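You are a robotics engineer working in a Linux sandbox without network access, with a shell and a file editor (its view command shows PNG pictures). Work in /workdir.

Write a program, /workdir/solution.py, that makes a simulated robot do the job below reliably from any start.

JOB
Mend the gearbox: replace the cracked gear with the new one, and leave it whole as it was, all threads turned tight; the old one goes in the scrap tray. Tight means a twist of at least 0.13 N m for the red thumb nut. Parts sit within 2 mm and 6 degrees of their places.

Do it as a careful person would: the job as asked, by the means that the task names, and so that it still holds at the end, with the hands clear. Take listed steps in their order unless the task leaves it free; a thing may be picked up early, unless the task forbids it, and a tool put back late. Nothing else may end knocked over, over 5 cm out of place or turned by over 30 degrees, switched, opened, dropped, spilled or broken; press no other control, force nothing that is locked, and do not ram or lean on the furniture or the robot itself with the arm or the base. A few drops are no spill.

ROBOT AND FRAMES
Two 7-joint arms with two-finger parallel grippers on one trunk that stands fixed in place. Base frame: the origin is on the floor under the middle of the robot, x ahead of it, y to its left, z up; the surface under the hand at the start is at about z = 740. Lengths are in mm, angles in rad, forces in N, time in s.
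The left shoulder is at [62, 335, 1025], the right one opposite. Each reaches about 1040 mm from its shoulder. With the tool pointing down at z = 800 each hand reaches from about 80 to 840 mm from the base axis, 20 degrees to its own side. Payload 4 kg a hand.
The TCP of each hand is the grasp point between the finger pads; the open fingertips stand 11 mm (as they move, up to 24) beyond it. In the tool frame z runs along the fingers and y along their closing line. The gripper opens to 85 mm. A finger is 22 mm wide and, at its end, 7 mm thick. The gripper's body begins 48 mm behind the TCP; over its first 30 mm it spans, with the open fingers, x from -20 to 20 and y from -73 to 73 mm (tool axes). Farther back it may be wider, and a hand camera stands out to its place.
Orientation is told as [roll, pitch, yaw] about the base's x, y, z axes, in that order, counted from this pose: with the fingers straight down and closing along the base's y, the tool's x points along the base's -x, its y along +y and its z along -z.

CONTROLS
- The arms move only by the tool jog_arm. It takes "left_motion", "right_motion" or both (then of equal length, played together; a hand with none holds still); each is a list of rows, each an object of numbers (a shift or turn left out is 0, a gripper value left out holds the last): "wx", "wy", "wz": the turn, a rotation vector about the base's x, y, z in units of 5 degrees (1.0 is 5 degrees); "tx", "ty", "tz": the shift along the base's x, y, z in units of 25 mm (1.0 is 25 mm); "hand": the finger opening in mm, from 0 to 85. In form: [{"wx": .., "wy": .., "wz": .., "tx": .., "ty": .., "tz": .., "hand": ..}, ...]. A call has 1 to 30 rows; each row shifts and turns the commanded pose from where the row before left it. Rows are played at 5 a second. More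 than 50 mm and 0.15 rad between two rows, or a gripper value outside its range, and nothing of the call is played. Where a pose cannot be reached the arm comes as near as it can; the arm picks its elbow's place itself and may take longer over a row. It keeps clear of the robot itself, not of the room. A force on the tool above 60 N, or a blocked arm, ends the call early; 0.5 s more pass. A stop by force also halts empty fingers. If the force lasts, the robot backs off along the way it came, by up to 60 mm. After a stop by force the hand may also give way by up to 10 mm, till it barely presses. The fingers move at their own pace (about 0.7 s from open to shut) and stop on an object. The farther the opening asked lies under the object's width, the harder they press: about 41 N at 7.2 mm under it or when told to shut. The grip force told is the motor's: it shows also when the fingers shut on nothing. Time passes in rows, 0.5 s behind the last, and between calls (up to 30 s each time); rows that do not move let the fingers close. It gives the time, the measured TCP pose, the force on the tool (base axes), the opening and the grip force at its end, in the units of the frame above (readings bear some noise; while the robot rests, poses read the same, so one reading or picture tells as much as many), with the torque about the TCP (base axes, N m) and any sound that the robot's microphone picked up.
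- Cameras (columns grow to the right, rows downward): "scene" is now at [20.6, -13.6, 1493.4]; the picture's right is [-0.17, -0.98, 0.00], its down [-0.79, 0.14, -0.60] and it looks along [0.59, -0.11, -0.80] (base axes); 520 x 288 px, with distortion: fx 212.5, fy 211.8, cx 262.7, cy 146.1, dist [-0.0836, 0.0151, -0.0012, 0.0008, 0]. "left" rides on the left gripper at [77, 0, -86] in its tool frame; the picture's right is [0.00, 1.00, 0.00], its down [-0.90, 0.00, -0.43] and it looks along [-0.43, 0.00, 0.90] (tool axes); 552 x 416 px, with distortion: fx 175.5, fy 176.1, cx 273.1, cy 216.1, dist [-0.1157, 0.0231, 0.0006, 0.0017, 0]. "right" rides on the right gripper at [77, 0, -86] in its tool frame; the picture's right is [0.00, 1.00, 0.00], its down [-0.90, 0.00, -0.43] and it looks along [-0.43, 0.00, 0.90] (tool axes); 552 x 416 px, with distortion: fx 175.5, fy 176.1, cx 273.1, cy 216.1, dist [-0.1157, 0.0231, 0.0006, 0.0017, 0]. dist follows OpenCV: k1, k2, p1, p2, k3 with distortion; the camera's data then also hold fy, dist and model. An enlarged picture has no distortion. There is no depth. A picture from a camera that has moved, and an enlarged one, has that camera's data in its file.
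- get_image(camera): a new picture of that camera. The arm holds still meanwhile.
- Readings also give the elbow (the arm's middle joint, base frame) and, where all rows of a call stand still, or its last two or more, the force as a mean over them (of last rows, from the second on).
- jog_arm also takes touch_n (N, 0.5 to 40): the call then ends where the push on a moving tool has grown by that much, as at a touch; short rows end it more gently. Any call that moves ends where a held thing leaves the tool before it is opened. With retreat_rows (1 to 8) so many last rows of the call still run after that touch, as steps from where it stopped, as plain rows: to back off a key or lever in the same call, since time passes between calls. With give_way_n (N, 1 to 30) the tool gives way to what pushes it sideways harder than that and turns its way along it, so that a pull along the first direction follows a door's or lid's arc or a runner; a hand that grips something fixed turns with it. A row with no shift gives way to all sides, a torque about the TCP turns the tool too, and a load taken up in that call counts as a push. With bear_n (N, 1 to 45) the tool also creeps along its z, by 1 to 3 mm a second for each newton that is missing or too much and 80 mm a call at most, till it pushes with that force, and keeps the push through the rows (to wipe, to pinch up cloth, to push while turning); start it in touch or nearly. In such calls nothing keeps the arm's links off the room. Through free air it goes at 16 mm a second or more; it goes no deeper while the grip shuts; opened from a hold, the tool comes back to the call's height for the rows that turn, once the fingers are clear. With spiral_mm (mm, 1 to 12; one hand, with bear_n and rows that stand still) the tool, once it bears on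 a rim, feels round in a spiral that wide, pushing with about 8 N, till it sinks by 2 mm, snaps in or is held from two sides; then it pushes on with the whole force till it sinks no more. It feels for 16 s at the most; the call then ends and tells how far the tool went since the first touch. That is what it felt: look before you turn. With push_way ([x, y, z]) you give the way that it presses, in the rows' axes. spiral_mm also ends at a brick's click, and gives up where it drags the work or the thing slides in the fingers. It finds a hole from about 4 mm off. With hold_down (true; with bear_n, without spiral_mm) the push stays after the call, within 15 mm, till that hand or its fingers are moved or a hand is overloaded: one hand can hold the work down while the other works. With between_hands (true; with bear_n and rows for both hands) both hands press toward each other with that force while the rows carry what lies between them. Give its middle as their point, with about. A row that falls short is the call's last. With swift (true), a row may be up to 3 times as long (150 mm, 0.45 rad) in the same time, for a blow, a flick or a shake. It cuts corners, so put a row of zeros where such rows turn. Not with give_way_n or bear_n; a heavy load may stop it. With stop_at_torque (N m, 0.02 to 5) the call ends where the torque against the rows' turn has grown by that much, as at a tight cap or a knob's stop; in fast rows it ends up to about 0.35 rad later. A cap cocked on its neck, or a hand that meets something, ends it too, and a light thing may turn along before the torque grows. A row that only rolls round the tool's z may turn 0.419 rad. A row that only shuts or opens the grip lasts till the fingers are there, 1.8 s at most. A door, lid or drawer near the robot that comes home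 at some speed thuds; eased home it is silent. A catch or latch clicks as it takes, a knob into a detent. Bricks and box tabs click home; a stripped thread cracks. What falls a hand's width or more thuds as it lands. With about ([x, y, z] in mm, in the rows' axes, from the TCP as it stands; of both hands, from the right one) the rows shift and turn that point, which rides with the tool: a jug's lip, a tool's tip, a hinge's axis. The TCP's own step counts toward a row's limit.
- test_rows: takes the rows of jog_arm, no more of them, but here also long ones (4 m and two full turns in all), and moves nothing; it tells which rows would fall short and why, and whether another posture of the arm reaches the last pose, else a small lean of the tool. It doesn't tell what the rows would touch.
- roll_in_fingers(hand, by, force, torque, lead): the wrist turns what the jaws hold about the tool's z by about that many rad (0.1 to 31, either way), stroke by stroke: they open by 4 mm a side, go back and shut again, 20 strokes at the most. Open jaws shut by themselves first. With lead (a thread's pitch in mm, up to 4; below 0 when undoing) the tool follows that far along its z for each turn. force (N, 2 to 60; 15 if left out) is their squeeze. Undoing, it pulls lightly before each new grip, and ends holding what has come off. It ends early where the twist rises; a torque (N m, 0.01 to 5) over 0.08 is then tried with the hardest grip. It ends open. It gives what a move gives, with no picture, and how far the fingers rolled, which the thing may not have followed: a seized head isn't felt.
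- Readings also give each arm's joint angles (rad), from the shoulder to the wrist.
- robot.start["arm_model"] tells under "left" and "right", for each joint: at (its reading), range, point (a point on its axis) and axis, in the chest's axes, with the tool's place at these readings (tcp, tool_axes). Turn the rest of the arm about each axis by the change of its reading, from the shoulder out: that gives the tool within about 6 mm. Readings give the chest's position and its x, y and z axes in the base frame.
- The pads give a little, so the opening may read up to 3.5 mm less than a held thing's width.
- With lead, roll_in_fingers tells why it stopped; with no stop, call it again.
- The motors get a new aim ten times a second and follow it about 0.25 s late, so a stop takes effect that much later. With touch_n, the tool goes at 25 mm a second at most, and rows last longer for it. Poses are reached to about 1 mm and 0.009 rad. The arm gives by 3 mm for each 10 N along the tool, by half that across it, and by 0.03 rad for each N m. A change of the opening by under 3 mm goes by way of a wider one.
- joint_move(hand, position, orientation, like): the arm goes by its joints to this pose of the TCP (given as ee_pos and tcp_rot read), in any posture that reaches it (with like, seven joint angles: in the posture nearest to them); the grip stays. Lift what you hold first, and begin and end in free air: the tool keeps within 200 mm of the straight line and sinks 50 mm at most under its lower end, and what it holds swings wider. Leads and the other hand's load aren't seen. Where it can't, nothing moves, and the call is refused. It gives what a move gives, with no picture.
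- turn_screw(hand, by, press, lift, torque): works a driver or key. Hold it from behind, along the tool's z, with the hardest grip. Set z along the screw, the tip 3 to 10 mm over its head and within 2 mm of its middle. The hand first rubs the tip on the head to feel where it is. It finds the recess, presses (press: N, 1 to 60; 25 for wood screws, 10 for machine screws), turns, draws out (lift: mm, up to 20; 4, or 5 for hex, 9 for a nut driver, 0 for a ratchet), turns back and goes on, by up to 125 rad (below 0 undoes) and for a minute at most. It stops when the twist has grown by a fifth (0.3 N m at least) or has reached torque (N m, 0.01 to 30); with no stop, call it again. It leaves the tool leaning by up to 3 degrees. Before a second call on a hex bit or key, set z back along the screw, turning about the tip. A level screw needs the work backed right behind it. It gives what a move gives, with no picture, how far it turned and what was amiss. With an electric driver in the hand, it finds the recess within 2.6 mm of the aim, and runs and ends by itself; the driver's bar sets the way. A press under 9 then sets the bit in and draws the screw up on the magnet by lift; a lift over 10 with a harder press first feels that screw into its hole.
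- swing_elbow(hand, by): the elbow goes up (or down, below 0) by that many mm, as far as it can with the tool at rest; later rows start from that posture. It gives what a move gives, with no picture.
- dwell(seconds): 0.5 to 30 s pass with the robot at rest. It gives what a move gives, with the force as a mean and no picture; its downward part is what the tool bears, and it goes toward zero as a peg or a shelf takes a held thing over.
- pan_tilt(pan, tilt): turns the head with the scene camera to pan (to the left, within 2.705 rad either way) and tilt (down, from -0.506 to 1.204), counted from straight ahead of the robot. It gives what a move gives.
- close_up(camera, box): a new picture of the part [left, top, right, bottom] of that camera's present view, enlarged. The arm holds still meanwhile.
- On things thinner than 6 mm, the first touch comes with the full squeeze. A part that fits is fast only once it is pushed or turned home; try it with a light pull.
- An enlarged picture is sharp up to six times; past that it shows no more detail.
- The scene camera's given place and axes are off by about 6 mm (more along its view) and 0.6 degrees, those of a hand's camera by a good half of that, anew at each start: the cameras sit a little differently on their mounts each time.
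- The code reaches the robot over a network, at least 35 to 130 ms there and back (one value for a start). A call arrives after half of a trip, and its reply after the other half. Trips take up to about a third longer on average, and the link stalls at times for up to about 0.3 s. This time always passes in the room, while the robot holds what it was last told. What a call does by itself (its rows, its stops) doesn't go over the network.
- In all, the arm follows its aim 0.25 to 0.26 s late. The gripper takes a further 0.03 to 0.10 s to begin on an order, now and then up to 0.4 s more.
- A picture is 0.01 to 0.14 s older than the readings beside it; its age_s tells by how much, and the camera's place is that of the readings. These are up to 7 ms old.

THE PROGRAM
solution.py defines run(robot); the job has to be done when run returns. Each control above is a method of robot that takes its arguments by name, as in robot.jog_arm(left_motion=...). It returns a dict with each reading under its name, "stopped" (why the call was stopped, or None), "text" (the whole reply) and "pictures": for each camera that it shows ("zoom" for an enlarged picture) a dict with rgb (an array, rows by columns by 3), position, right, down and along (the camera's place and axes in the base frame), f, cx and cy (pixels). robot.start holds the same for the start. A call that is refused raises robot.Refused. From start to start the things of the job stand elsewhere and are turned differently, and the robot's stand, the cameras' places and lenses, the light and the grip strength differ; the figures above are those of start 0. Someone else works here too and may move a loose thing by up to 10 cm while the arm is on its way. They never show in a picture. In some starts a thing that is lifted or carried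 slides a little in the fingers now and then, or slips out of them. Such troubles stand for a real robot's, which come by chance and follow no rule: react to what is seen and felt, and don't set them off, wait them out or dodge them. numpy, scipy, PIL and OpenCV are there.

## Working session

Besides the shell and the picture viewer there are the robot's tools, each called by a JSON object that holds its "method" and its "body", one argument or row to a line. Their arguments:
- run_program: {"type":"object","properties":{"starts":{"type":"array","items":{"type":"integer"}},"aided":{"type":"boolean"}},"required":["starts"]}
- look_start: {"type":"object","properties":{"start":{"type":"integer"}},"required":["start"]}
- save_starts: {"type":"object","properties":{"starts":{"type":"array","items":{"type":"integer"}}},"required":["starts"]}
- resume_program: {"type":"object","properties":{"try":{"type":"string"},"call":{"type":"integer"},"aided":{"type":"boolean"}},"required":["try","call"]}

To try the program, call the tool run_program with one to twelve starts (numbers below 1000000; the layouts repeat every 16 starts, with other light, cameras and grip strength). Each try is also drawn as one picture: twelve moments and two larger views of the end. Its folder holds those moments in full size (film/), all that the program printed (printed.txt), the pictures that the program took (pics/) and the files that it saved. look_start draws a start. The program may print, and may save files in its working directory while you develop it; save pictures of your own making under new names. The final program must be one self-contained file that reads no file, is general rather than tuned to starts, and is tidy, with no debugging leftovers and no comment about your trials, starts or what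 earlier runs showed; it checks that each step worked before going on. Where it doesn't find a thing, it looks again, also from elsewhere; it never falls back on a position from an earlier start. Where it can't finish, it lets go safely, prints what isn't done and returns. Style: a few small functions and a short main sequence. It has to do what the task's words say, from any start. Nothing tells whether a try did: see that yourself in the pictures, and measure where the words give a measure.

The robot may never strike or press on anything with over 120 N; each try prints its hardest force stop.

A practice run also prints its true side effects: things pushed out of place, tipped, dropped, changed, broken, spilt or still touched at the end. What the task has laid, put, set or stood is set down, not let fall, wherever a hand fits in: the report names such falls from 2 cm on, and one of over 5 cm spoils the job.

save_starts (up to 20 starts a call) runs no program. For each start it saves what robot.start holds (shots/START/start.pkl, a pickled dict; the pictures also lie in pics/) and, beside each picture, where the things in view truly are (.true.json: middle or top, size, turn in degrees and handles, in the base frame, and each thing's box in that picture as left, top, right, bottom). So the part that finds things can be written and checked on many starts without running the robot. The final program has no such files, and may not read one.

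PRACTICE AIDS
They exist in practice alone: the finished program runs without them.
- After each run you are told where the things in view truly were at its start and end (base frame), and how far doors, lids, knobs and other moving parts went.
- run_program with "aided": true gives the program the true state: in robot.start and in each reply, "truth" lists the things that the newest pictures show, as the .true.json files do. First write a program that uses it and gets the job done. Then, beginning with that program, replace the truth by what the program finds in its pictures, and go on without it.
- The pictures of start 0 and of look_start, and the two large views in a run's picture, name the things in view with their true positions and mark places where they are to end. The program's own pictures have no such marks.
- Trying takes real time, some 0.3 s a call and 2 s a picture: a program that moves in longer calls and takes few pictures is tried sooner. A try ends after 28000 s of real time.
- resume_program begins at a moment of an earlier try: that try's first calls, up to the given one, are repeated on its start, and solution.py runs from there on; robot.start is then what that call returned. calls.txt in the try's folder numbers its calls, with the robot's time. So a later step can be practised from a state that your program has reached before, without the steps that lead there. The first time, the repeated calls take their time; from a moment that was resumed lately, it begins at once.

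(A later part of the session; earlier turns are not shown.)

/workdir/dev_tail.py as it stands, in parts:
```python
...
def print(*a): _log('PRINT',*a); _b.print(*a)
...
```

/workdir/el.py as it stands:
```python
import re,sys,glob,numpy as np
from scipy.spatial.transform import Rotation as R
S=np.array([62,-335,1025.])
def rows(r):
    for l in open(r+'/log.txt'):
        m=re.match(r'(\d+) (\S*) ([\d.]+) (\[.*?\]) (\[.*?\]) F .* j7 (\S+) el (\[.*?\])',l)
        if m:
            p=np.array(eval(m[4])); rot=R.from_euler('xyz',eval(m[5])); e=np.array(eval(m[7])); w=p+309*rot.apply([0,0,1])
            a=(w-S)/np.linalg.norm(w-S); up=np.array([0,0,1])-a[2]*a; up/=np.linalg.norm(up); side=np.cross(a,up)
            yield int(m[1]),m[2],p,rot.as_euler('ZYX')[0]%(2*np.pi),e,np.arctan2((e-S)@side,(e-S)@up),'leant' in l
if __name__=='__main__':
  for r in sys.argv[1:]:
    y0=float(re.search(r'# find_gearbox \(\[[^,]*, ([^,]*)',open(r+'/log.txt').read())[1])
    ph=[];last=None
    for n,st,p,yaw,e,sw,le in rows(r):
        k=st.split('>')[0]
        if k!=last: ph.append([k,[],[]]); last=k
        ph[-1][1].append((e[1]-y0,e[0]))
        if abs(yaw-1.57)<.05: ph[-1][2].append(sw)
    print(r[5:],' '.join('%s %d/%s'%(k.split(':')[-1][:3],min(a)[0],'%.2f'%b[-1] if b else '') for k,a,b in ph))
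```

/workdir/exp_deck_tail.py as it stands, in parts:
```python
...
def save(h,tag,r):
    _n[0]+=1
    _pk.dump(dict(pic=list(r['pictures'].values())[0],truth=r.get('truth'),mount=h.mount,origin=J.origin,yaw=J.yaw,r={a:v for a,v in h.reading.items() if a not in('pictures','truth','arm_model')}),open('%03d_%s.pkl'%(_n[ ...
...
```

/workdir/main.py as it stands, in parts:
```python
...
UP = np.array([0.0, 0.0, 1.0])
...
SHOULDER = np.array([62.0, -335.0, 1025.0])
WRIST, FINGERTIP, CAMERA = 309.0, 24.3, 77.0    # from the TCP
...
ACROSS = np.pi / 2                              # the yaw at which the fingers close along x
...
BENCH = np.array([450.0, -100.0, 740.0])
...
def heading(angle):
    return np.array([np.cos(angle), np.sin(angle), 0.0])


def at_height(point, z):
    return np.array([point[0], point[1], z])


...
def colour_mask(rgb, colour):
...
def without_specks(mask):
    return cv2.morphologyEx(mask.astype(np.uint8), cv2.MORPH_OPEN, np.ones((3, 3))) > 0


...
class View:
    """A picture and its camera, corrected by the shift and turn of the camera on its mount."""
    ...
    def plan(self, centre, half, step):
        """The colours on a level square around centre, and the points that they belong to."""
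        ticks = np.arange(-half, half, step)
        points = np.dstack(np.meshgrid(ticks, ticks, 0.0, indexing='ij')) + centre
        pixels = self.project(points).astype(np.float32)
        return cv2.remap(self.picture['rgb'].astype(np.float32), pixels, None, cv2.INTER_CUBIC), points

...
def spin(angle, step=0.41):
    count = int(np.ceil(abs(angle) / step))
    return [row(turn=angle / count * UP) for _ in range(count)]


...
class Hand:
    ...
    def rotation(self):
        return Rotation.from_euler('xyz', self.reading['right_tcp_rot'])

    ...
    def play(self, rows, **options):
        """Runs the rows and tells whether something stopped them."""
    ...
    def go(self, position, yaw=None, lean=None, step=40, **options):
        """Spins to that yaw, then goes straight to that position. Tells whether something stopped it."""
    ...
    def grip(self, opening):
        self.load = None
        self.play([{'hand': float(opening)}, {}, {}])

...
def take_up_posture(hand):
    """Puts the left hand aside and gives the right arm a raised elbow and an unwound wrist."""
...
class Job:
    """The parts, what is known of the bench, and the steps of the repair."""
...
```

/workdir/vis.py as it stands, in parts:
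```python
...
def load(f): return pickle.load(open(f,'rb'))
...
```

```bash
cd /workdir; python3 - <<'EOF'
from el import *
for r,lo,hi in (('runs/016_start39',385,408),('runs/016_start39',428,462),('runs/016_start32',1,6),('runs/016_start38',1,6)):
    print(r)
    for n,st,p,yaw,e,sw,le in rows(r):
        if lo<=n<=hi and 'settle' != st.split('>')[-1]: print(n,st[-40:],p,round(yaw,2),e,round(sw,2),'LEANT' if le else '')
EOF
grep -h -E "^[1-4] " runs/016_start32/log.txt | cut -c1-170
```

```text
runs/016_start39
385 n:thumb>grasp>locate>g>close_in>sight>go [ 383.6 -163.7  890. ] 1.58 [ 150 -187 1410] -0.3 
387 put_on:thumb>grasp>go [ 385.8 -240.   890.4] 1.57 [ 160 -218 1419] -0.28 
388 put_on:thumb>grasp>grip [ 385.8 -239.9  890.4] 1.57 [ 160 -218 1419] -0.28 
389 put_on:thumb>grasp>lower>go [ 385.2 -240.1  767.5] 1.57 [ 266 -192 1365] -0.26 
390 put_on:thumb>grasp>settle>go [ 385.4 -239.9  767.8] 1.57 [ 265 -188 1363] -0.27 
395 put_on:thumb>grasp>grip [ 385.3 -239.8  767.7] 1.57 [ 267 -187 1362] -0.27 
396 put_on:thumb>grasp>rise>go [ 385.1 -239.6  890.3] 1.58 [ 159 -216 1417] -0.29 
397 put_on:thumb>go [ 483.6 -162.7  889.4] 1.57 [ 221 -156 1375] -0.4 
398 on:thumb>screw_on>start_thread>settle>go [ 484.2 -162.2  873.7] 2.95 [ 279 -297 1384] 0.17 
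399 _on:thumb>screw_on>start_thread>lower>go [ 483.9 -161.7  861. ] 2.95 [ 287 -293 1378] 0.17 
400 put_on:thumb>screw_on>start_thread [ 484.4 -161.7  860.7] 0.55 [ 248 -196 1379] -0.22 
401 put_on:thumb>screw_on>start_thread>tug [ 484.4 -161.7  860.7] 0.55 [ 245 -194 1377] -0.23 
402 put_on:thumb>screw_on>start_thread>tug [ 484.4 -161.7  860.7] 0.55 [ 245 -194 1377] -0.23 
403 put_on:thumb>screw_on>regrip [ 484.4 -156.6  864.7] 2.96 [ 390 -445 1259] 1.02 LEANT
404 put_on:thumb>screw_on [ 481.7 -161.2  862.2] 2.97 [ 385 -443 1266] 0.98 LEANT
405 put_on:thumb>screw_on>regrip [ 482.2 -161.6  861.7] 2.95 [ 392 -441 1259] 1.01 LEANT
406 put_on:thumb>screw_on [ 485.5 -161.3  862.8] 0.55 [ 246 -194 1377] -0.23 LEANT
407 put_on:thumb>screw_on>regrip [ 484.6 -162.4  864.1] 2.92 [ 384 -444 1268] 0.98 LEANT
408 put_on:thumb>screw_on [ 484.2 -161.9  863.5] 0.51 [ 244 -189 1374] -0.25 LEANT
runs/016_start39
428 put_on:thumb>screw_on [ 484.6 -161.4  858.1] 0.55 [ 246 -182 1372] -0.27 
429 put_on:thumb>screw_on>regrip [ 483.9 -162.3  859.2] 2.95 [ 385 -440 1273] 0.94 
430 put_on:thumb>screw_on [ 484.2 -161.8  858.7] 0.54 [ 244 -182 1373] -0.27 
431 put_on:thumb>screw_on>regrip [ 484.1 -162.7  859. ] 2.96 [ 382 -439 1272] 0.94 
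432 put_on:thumb>screw_on [ 484.3 -161.8  858.5] 0.56 [ 245 -178 1373] -0.28 
433 put_on:thumb>screw_on>regrip [ 483.3 -161.7  858.4] 2.95 [ 382 -436 1274] 0.93 
434 put_on:thumb>screw_on [ 484.8 -161.4  856.8] 0.55 [ 244 -181 1373] -0.27 
435 put_on:thumb>screw_on>regrip [ 483.4 -162.6  858.2] 2.01 [ 318 -348 1357] 0.42 
436 put_on:thumb>screw_on [ 483.7 -161.1  856.8] 2.01 [ 320 -351 1357] 0.43 
437 put_on:thumb>screw_on [ 484.7 -162.   857.6] 0.0 [ 237 -151 1360] -0.39 
438 put_on:thumb>screw_on>regrip [ 485.1 -161.9  857.6] 2.0 [ 320 -351 1357] 0.43 
439 put_on:thumb>screw_on [ 484.2 -162.1  857.4] 2.0 [ 315 -346 1359] 0.4 
440 put_on:thumb>screw_on [ 484.5 -161.8  857.4] 0.37 [ 259 -231 1380] -0.08 
441 put_on:thumb>screw_on>regrip [ 485.2 -161.6  857.9] 2.0 [ 330 -374 1343] 0.53 
442 put_on:thumb>screw_on [ 484.3 -162.4  856.8] 2.0 [ 330 -371 1344] 0.52 
443 put_on:thumb>screw_on [ 484.3 -162.3  856.9] 1.9 [ 324 -364 1348] 0.48 
444 put_on:thumb>grip [ 484.3 -162.3  856.9] 1.9 [ 324 -364 1348] 0.48 
445 put_on:thumb>rise>go [ 484.  -161.9  890.3] 1.9 [ 311 -371 1361] 0.49 
446 n:thumb>grasp>locate>g>close_in>sight>go [383.3 116.4 890.7] 1.57 [ 286 -150 1334] 0.34 
448 put_on:thumb>grasp>go [384.8  41.4 889.8] 0.57 [ 122  -55 1336] -0.58 
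449 put_on:thumb>grasp>grip [384.8  41.4 889.8] 0.57 [ 122  -55 1336] -0.58 
450 put_on:thumb>grasp>lower>go [385.   40.9 767.9] 0.57 [ 153  -10 1282] -0.57 
451 put_on:thumb>grasp>settle>go [384.3  41.6 768.1] 0.57 [ 152  -12 1286] -0.55 
454 put_on:thumb>grasp>grip [384.4  41.4 767. ] 0.57 [ 152  -12 1286] -0.55 
455 put_on:thumb>grasp>rise>go [384.1  41.9 890.4] 0.57 [ 120  -60 1341] -0.56 
456 put_on:thumb>go [483.1  42.1 890.6] 1.57 [ 263 -132 1336] -0.08 
457 on:thumb>screw_on>start_thread>settle>go [483.9  40.9 873.2] 2.95 [ 375 -235 1290] 0.65 
460 _on:thumb>screw_on>start_thread>lower>go [483.8  42.1 862.2] 2.95 [ 374 -235 1286] 0.64 
461 put_on:thumb>screw_on>start_thread [484.2  42.1 861.8] 0.55 [ 246  -96 1324] -0.26 
462 put_on:thumb>screw_on>start_thread>tug [484.1  42.1 861.8] 0.55 [ 240  -91 1318] -0.29 
runs/016_start32
1 take_up_posture [ 385.  -251.4 1120.5] 0.0 [ 118 -421 1434] 0.39 
2 take_up_posture>go [ 441.3 -240.9 1090.3] 0.0 [ 194 -435 1411] 0.56 
3 take_up_posture [ 439.8 -240.1 1090.5] 1.57 [ 138 -318 1438] 0.01 
4 g>find_gearbox>survey>go [ 430.   -69.8 1061.2] 1.57 [ 191 -262 1421] 0.07 
6 g>find_gearbox>survey>go [ 431.4 -270.8 1057.7] 1.57 [ 129 -323 1440] -0.0 
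runs/016_start38
1 take_up_posture [ 403.9 -220.4 1091. ] 0.0 [ 160 -418 1419] 0.45 
2 take_up_posture>go [ 440.1 -239.4 1090.4] 0.0 [ 192 -432 1411] 0.55 
3 take_up_posture [ 439.9 -239.9 1089.7] 1.58 [ 140 -322 1437] 0.03 
4 g>find_gearbox>survey>go [ 428.8  -67.  1059.6] 1.57 [ 189 -263 1418] 0.07 
6 g>find_gearbox>survey>go [ 431.8 -273.4 1059.4] 1.57 [ 128 -323 1440] -0.0 
1 take_up_posture 3.4 [385.0, -251.4, 1120.5] [0.002, -0.002, 0.0] F [-0.7, 0.2, -0.2] Mz -0.01 w 85.6 0.1 j7 2.601 el [118, -421, 1434] 
2 take_up_posture>go 4.7 [441.3, -240.9, 1090.3] [0.0, 0.0, 0.002] F [0.4, 0.4, -0.7] Mz 0.0 w 85.6 0.1 j7 2.496 el [194, -435, 1411] 
3 take_up_posture 17.8 [439.8, -240.1, 1090.5] [0.0, 0.003, 1.573] F [-0.3, 0.0, -0.3] Mz -0.02 w 85.6 0.1 j7 -1.803 el [138, -318, 1438] 
4 g>find_gearbox>survey>go 19.7 [430.0, -69.8, 1061.2] [0.0, -0.004, 1.569] F [0.1, -0.6, -0.2] Mz -0.01 w 85.6 0.1 j7 -2.215 el [191, -262, 1421] 
```

```bash
cd /workdir; cat > exp_elbow_tail.py <<'EOF'

import builtins as _b
_L=open('log.txt','w',buffering=1)
def P(*a): _b.print(*a,file=_L)
def run(robot):
    job=Job(robot); h=job.hand
    take_up_posture(h); h.grip(26)
    def st(tag):
        r=h.reading; S=SHOULDER; e=np.array(r['right_elbow']); w=h.position+309*h.rotation.apply(UP)
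        a=(w-S)/np.linalg.norm(w-S); up=UP-a[2]*a; up/=np.linalg.norm(up); side=np.cross(a,up)
        P(tag,r['t'],r['right_ee_pos'],round(h.yaw,2),'j7',r['right_joint angles'][6],e.round(),'sw',round(np.arctan2((e-S)@side,(e-S)@up),2),r['stopped'])
    h.go(np.array([484,-110,900.]),ACROSS,0); st('start')
    for step in (.41,.3,.22,.14,.08):
        for yaw in (.55,2.8,.55,ACROSS):
            h.play(spin(yaw-h.yaw,step)+[{}]); st(step)
    for yaw in (.55,2.8,.55,ACROSS):
        h.play(spin(yaw-h.yaw,.41)+[{}],stop_at_torque=1); st('torque')
    for yaw in (.55,2.8,.55,ACROSS):
        h.play(spin(yaw-h.yaw,.41)+[{}],touch_n=10); st('touch')
    h.play(spin(2.4-h.yaw)+[{}]); st('2.4')
    for by in (200,200,-20,200):
        try: h.reading=robot.swing_elbow(hand='right',by=by); st('swing %d'%by)
        except robot.Refused as e: P('refused',e)
    P(h.reading['text'])
    for yaw in (2.95,.55,ACROSS):
        h.play(spin(yaw-h.yaw)+[{}]); st('after')
EOF
cat main.py exp_elbow_tail.py > solution.py
```

```text
(no output)
```

{"method": "run_program", "body": {
  "starts": [1],
  "aided": true
}}

```text
start 1: the program ran to its end; ended at 104 s after 41 calls; force stops 0; side effects: none; picture: runs/020_start1/film.png
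truly, at the start (base frame, mm): white gear middle [484.0, -76.0, 799.0], turned -90.0 degrees; new gear middle [351.0, -194.0, 749.0], turned 71.0 degrees; green gear middle [484.0, -152.0, 808.0], turned -90.0 degrees; bridge bar middle [484.0, -110.0, 826.0], turned -90.0 degrees; red thumb nut middle [484.0, -8.0, 836.0], turned -90.0 degrees; red thumb nut middle [484.0, -212.0, 836.0], turned -90.0 degrees; cracked gear middle [484.0, -114.0, 794.0], turned -90.0 degrees; scrap tray top [433.0, -376.0, 744.0], turned -65.0 degrees; motor pinion middle [484.0, -38.0, 781.0], turned to 0.0 degrees (shut 0.0, open 360.0); scrap tray middle [433.0, -376.0, 754.0], turned -65.0 degrees; black plug middle [450.0, 317.0, 745.0], turned -90.0 degrees; gearbox leaflet middle [724.0, -53.0, 873.0], turned -70.0 degrees; black lead middle [341.0, 362.0, 743.0]
truly, at the end (base frame, mm): white gear middle [484.0, -76.0, 799.0], turned -90.0 degrees; new gear middle [351.0, -194.0, 749.0], turned 71.0 degrees; green gear middle [484.0, -152.0, 808.0], turned -90.0 degrees; bridge bar middle [484.0, -110.0, 826.0], turned -90.0 degrees; red thumb nut middle [484.0, -8.0, 836.0], turned -90.0 degrees; red thumb nut middle [484.0, -212.0, 836.0], turned -90.0 degrees; cracked gear middle [484.0, -114.0, 794.0], turned -90.0 degrees; scrap tray top [433.0, -376.0, 744.0], turned -65.0 degrees; motor pinion middle [484.0, -38.0, 781.0], turned to 0.0 degrees (shut 0.0, open 360.0); gearbox leaflet middle [724.0, -53.0, 873.0], turned -70.0 degrees; scrap tray middle [433.0, -376.0, 754.0], turned -65.0 degrees; black plug middle [450.0, 407.0, 745.0], turned -90.0 degrees; black lead middle [341.0, 362.0, 743.0]; blue plug middle [450.0, 477.0, 745.0], turned -90.0 degrees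; blue lead middle [342.0, 522.0, 743.0]; black plug middle [450.0, 317.0, 745.0], turned -90.0 degrees
truly, parts that move: motor pinion turns from 0 (shut) to 360 (open) degrees: 0 at the start, 0 to 0 on the way, 0 at the end
```

```bash
cd /workdir; cat runs/020_start1/log.txt | cut -c1-200 | grep -v "^left_\|^chest"
```

```text
start 17.1 [484.8, -107.7, 901.6] 1.57 j7 -2.077 [ 262. -240. 1387.] sw 0.04 None
0.41 18.6 [483.7, -109.7, 901.1] 0.54 j7 -2.669 [ 210. -135. 1367.] sw -0.42 None
0.41 21.0 [483.5, -111.2, 899.6] 2.8 j7 -1.435 [ 355. -371. 1323.] sw 0.73 None
0.41 23.5 [483.1, -110.3, 901.0] 0.55 j7 -2.663 [ 210. -136. 1366.] sw -0.42 None
0.41 25.0 [484.7, -112.0, 900.8] 1.57 j7 -2.063 [ 260. -242. 1384.] sw 0.04 None
0.3 26.6 [483.3, -110.2, 901.1] 0.55 j7 -2.642 [ 211. -131. 1364.] sw -0.44 None
0.3 29.4 [483.8, -111.2, 899.9] 2.8 j7 -0.991 [ 279. -273. 1379.] sw 0.19 None
0.3 32.0 [484.7, -110.8, 899.5] 0.55 j7 -2.372 [ 193.  -50. 1309.] sw -0.82 None
0.3 33.6 [484.7, -110.6, 899.4] 1.58 j7 -1.796 [ 232. -177. 1380.] sw -0.24 None
0.22 35.5 [483.4, -109.7, 900.1] 0.55 j7 -2.681 [ 213. -139. 1369.] sw -0.4 None
0.22 38.5 [484.4, -110.7, 900.3] 2.8 j7 -0.754 [ 250. -222. 1384.] sw -0.05 None
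0.22 41.5 [483.4, -109.8, 899.8] 0.55 j7 -2.679 [ 212. -142. 1371.] sw -0.39 None
0.22 43.3 [484.1, -109.8, 900.2] 1.58 j7 -1.806 [ 229. -179. 1379.] sw -0.23 None
0.14 45.8 [483.3, -109.6, 899.9] 0.55 j7 -2.686 [ 211. -142. 1370.] sw -0.39 None
0.14 50.0 [483.8, -109.6, 900.1] 2.8 j7 -0.759 [ 247. -225. 1387.] sw -0.04 None
0.14 54.2 [483.8, -111.0, 900.6] 0.55 j7 -2.683 [ 214. -144. 1372.] sw -0.38 None
0.14 56.6 [483.9, -110.7, 899.8] 1.57 j7 -1.813 [ 227. -183. 1380.] sw -0.22 None
0.08 60.1 [483.3, -110.3, 899.3] 0.55 j7 -2.681 [ 215. -145. 1370.] sw -0.38 None
0.08 66.7 [484.8, -110.0, 900.8] 2.79 j7 -0.768 [ 253. -222. 1385.] sw -0.04 None
0.08 73.3 [483.4, -111.3, 899.2] 0.56 j7 -2.677 [ 214. -147. 1368.] sw -0.38 None
0.08 76.8 [483.5, -110.5, 900.4] 1.57 j7 -1.812 [ 232. -182. 1380.] sw -0.22 None
torque 78.3 [484.5, -109.6, 899.6] 0.55 j7 -2.391 [ 192.  -57. 1316.] sw -0.79 None
torque 80.7 [485.0, -111.2, 898.8] 2.8 j7 -1.155 [ 305. -317. 1369.] sw 0.38 None
torque 83.1 [484.2, -110.0, 900.4] 0.55 j7 -2.389 [ 191.  -54. 1315.] sw -0.8 None
torque 84.6 [483.7, -110.5, 901.1] 1.57 j7 -1.812 [ 231. -180. 1381.] sw -0.23 None
touch 86.1 [484.1, -110.7, 899.1] 0.55 j7 -2.388 [ 192.  -55. 1315.] sw -0.79 None
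touch 88.6 [484.0, -110.2, 899.6] 2.8 j7 -1.161 [ 303. -312. 1368.] sw 0.37 None
touch 91.0 [483.7, -111.0, 898.7] 0.55 j7 -2.388 [ 194.  -58. 1316.] sw -0.79 None
touch 92.5 [484.4, -110.5, 900.0] 1.58 j7 -1.805 [ 229. -180. 1380.] sw -0.23 None
2.4 93.9 [484.9, -109.9, 899.0] 2.4 j7 -1.326 [ 269. -258. 1382.] sw 0.11 None
swing 200 94.8 [484.7, -109.9, 899.1] 2.4 j7 -1.328 [ 271. -262. 1383.] sw 0.13 None
swing 200 95.8 [484.7, -109.9, 899.0] 2.4 j7 -1.328 [ 272. -260. 1387.] sw 0.12 None
swing -20 97.5 [484.6, -109.9, 899.1] 2.4 j7 -1.571 [ 305. -317. 1365.] sw 0.39 None
swing 200 99.0 [484.6, -109.9, 899.0] 2.4 j7 -1.377 [ 280. -272. 1381.] sw 0.18 None
t: 99.0
right_ee_pos: [484.6, -109.9, 899.0]
right_tcp_rot: [0.002, -0.002, 2.398]
right_contact_force: [0.2, -0.6, -0.4]
right_moment: [0.01, 0.0, 0.0]
right_grip_width: 26.0
right_finger_force: 0.0
right_joint angles: [0.291, 0.569, -0.284, 1.611, 0.18, 0.991, -1.377]
right_elbow: [280.5, -271.6, 1381.0]
right hand out of reach, approached as far as the arm can: row 1
head pan, tilt: [-0.295, 1.026]
after 100.3 [483.6, -109.7, 899.9] 2.95 j7 -1.051 [ 311. -323. 1362.] sw 0.42 None
after 102.8 [483.8, -109.5, 900.1] 0.55 j7 -2.412 [ 192.  -61. 1320.] sw -0.76 None
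after 104.3 [484.3, -109.7, 900.3] 1.57 j7 -1.824 [ 231. -184. 1380.] sw -0.21 None
```

```bash
cd /workdir; cat > t12.py <<'EOF'
import glob,sys,pickle
from main import *
from vis import load
np.set_printoptions(precision=2,suppress=True,linewidth=200)
def reg(v,o,x0,x1,y0,y1,z=0):
    rgb,p=v.plan(o+z*UP,520,4); d=p-o; m=(d[...,0]>x0)&(d[...,0]<x1)&(d[...,1]>y0)&(d[...,1]<y1)&(rgb.max(2)>8)
    c=rgb[m]+3; return np.log(c[:,2]/c[:,0]), np.log(c[:,1]/c[:,0]), np.median(c,0)
for r in sorted(glob.glob('runs/016*')+glob.glob('runs/012*')):
    fs=sorted(glob.glob(r+'/*find_gearbox-survey*'))[:3]; last=load(sorted(glob.glob(r+'/*.pkl'))[-1]); o=last['origin']
    vs=[View(load(f)['pic'],last['mount']) for f in fs]
    ref=[np.median(reg(v,BENCH,-100,100,-100,100)[0]) for v in vs]
    m=reg(vs[0],o,-240,-50,-100,300); g=reg(vs[2],o,-240,0,340,420); w=reg(vs[1],o,-200,200,-520,-460); dk=reg(vs[0],o,-34,-20,-110,110,35); lf=reg(vs[0],o,330,420,0,100)
    q=np.median(m[0]); qq=np.median(m[1])
    print(r[5:],np.array(ref),'mat',m[2].round(),'%.2f %.2f'%(q,qq),np.percentile(m[0],[10,90])-q,'green',np.percentile(g[0],[50,90])-q,'wall',np.percentile(w[0],[50,90])-q,'deck',np.percentile(dk[0],[50,90])-q,'leaf',np.percentile(lf[0],[50,90])-q,'%.2f'%(np.median(lf[1])-qq))
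EOF
python3 t12.py
```

```text
012_start16 [0.28 0.27 0.28] mat [146. 169. 186.] 0.25 0.15 [-0.04  0.05] green [-0.3  -0.28] wall [-0.32 -0.31] deck [-0.35 -0.32] leaf [-0.48 -0.36] -0.23
012_start20 [-0.05   nan -0.06] mat [135. 151. 171.] nan nan [nan nan] green [nan nan] wall [nan nan] deck [nan nan] leaf [nan nan] nan
012_start22 [0.24 0.22  nan] mat [150. 172. 193.] 0.25 0.13 [-0.05  0.02] green [-0.35 -0.33] wall [-0.36 -0.34] deck [-0.37 -0.36] leaf [-0.47 -0.44] -0.21
012_start27 [0.16 0.18 0.12] mat [138. 158. 187.] 0.30 0.14 [-0.11  0.02] green [-0.43 -0.37] wall [-0.41 -0.39] deck [-0.41 -0.38] leaf [-0.52 -0.48] -0.22
016_start32 [0.42 0.42  nan] mat [139. 170. 213.] 0.42 0.20 [-0.02  0.02] green [-0.35 -0.33] wall [-0.39 -0.38] deck [-0.4  -0.38] leaf [-0.49 -0.46] -0.23
016_start33 [0.28  nan 0.27] mat [136. 166. 193.] nan 0.20 [nan nan] green [nan nan] wall [nan nan] deck [nan nan] leaf [nan nan] -0.23
016_start34 [0.31 0.32 0.26] mat [121. 151. 180.] 0.39 0.23 [-0.03  0.02] green [-0.43 -0.36] wall [-0.39 -0.33] deck [-0.42 -0.39] leaf [-0.51 -0.46] -0.20
016_start35 [nan nan nan] mat [136. 164. 205.] 0.41 0.19 [-0.02  0.02] green [-0.41 -0.35] wall [-0.4  -0.37] deck [-0.4  -0.38] leaf [-0.45 -0.43] -0.19
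016_start36 [nan nan nan] mat [129. 148. 178.] nan nan [nan nan] green [nan nan] wall [nan nan] deck [nan nan] leaf [nan nan] nan
016_start37 [0.35 0.35 0.31] mat [140. 172. 202.] 0.35 0.20 [-0.02  0.02] green [-0.36 -0.35] wall [-0.4  -0.38] deck [-0.42 -0.39] leaf [-0.52 -0.49] -0.23
016_start38 [nan nan nan] mat [141. 173. 207.] 0.37 0.20 [-0.03  0.02] green [-0.36 -0.34] wall [-0.39 -0.38] deck [-0.39 -0.37] leaf [-0.49 -0.48] -0.22
016_start39 [nan nan nan] mat [173. 191. 212.] nan nan [nan nan] green [nan nan] wall [nan nan] deck [nan nan] leaf [nan nan] nan
016_start40 [0.41 0.37 0.46] mat [174. 222. 256.] nan nan [nan nan] green [nan nan] wall [nan nan] deck [nan nan] leaf [nan nan] nan
016_start41 [0.35 0.31 0.32] mat [152. 183. 219.] 0.36 0.18 [-0.03  0.02] green [-0.37 -0.33] wall [-0.36 -0.33] deck [-0.37 -0.35] leaf [-0.48 -0.37] -0.23
016_start42 [0.33 0.36 0.31] mat [125. 143. 179.] 0.37 0.15 [-0.13  0.03] green [-0.36 -0.35] wall [-0.39 -0.38] deck [-0.42 -0.39] leaf [-0.52 -0.52] -0.22
016_start43 [0.16 0.1  0.13] mat [193. 211. 227.] 0.16 0.09 [-0.13  0.07] green [-0.25 -0.22] wall [-0.23 -0.21] deck [-0.25 -0.23] leaf [-0.37 -0.29] -0.19/workdir/t12.py:7: RuntimeWarning: invalid value encountered in log
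  c=rgb[m]+3; return np.log(c[:,2]/c[:,0]), np.log(c[:,1]/c[:,0]), np.median(c,0)
```

```bash
cd /workdir; cat > t11.py <<'EOF'
import glob,sys
from main import *
from vis import load
from PIL import Image
def masks(rgb):
    rgb=np.maximum(rgb,0)+3
    hue, saturation, value = cv2.split(cv2.cvtColor(rgb, cv2.COLOR_RGB2HSV))
    blueness=np.uint8(100*np.clip(np.log(rgb[...,2]/rgb[...,0])+.3,0,1))
    lit=value>25
    th=cv2.threshold(blueness[lit&(blueness>0)],0,1,cv2.THRESH_OTSU)[0]
    mat=lit&(blueness>th)
    return mat,~mat&(saturation<.33),th
ims=[]
for r in sys.argv[1:]:
    fs=sorted(glob.glob(r+'/*find_gearbox-survey*'))[:3]; last=load(sorted(glob.glob(r+'/*.pkl'))[-1])
    views=[View(load(f)['pic'],last['mount']) for f in fs]
    plans=[v.plan(last['origin'],520,4) for v in views]
    M=[masks(rgb) for rgb,_ in plans]; print(r,[m[2]-30 for m in M])
    taken=without_specks(~np.any([without_specks(m[0]) for m in M],0))
    tall=without_specks(np.all([m[1] for m in M],0))
    b=np.dstack([tall*255,taken*150,~taken*200]).astype(np.uint8)
    ims.append(b[::-1,::-1])
Image.fromarray(np.vstack([np.hstack(ims[:8]),np.hstack(ims[8:])])).resize((1664,416)).save('m1.png')
EOF
python3 t11.py runs/016* runs/012*
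```

```text
runs/016_start32 [18.0, 17.0, 19.0]
runs/016_start33 [8.0, 8.0, 9.0]
runs/016_start34 [13.0, 14.0, 14.0]
runs/016_start35 [16.0, 16.0, 18.0]
runs/016_start36 [6.0, 5.0, 7.0]
runs/016_start37 [9.0, 9.0, 10.0]
runs/016_start38 [11.0, 11.0, 12.0]
runs/016_start39 [3.0, 4.0, 3.0]
runs/016_start40 [33.0, 36.0, 37.0]
runs/016_start41 [12.0, 11.0, 13.0]
runs/016_start42 [10.0, 10.0, 11.0]
runs/016_start43 [2.0, 1.0, 1.0]
runs/012_start16 [5.0, 4.0, 5.0]
runs/012_start20 [-1.0, -2.0, 0.0]
runs/012_start22 [1.0, 1.0, 2.0]
runs/012_start27 [4.0, 4.0, 4.0]
```

View /workdir/m1.png

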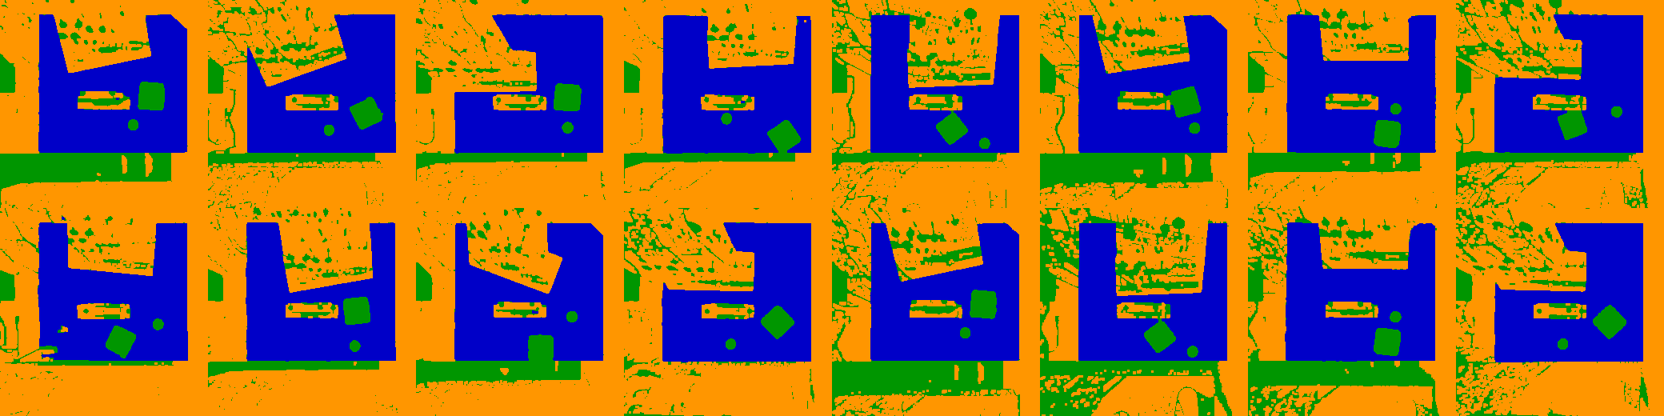

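```bash
cd /workdir; cat > t9.py <<'EOF'
import glob,sys,re
from main import *
from vis import load
from PIL import Image
def cleaned(m,k):
    ker=cv2.getStructuringElement(cv2.MORPH_ELLIPSE,(k,k)); m=m.astype(np.uint8)
    m=cv2.morphologyEx(m,cv2.MORPH_CLOSE,ker)
    cv2.drawContours(m,cv2.findContours(m,cv2.RETR_EXTERNAL,cv2.CHAIN_APPROX_NONE)[0],-1,1,-1)
    return cv2.morphologyEx(m,cv2.MORPH_OPEN,ker)>0
def show(files,colour,rim,half,step,k):
    ims=[]
    for f in files:
        d=load(f); v=View(d['pic'],d['mount']); p=np.array(d['r']['right_ee_pos'])
        top=at_height(p-CAMERA*heading(ACROSS),d['origin'][2]+rim)
        rgb,_=v.plan(top,half,step); m=colour_mask(rgb,colour); w=cleaned(m,k)
        ims.append(cv2.resize(np.vstack([np.clip(rgb,0,255),np.dstack([m*255,w*255,w*255])]).astype(np.uint8),(130,260),interpolation=cv2.INTER_AREA))
    return np.hstack(ims)
R=sorted(glob.glob('runs/016*'))
def first(p): return [sorted(glob.glob(r+'/*'+p))[0] for r in R if glob.glob(r+'/*'+p)]
a=[show(first('put_on_sleeve*sight*'),'yellow',19,18,.3,13),show(first('scrap*sight*'),'red',28,110,.3,25),show(first('put_on_thumb*sight*'),'red',12,18,.3,13),show(first('put_on_new*sight*'),'yellow',8,45,.3,13)]
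W=max(x.shape[1] for x in a)
Image.fromarray(np.vstack([np.pad(x,((0,0),(0,W-x.shape[1]),(0,0))) for x in a])).save('m3.png')
EOF
python3 t9.py
```

```text
(no output)
```

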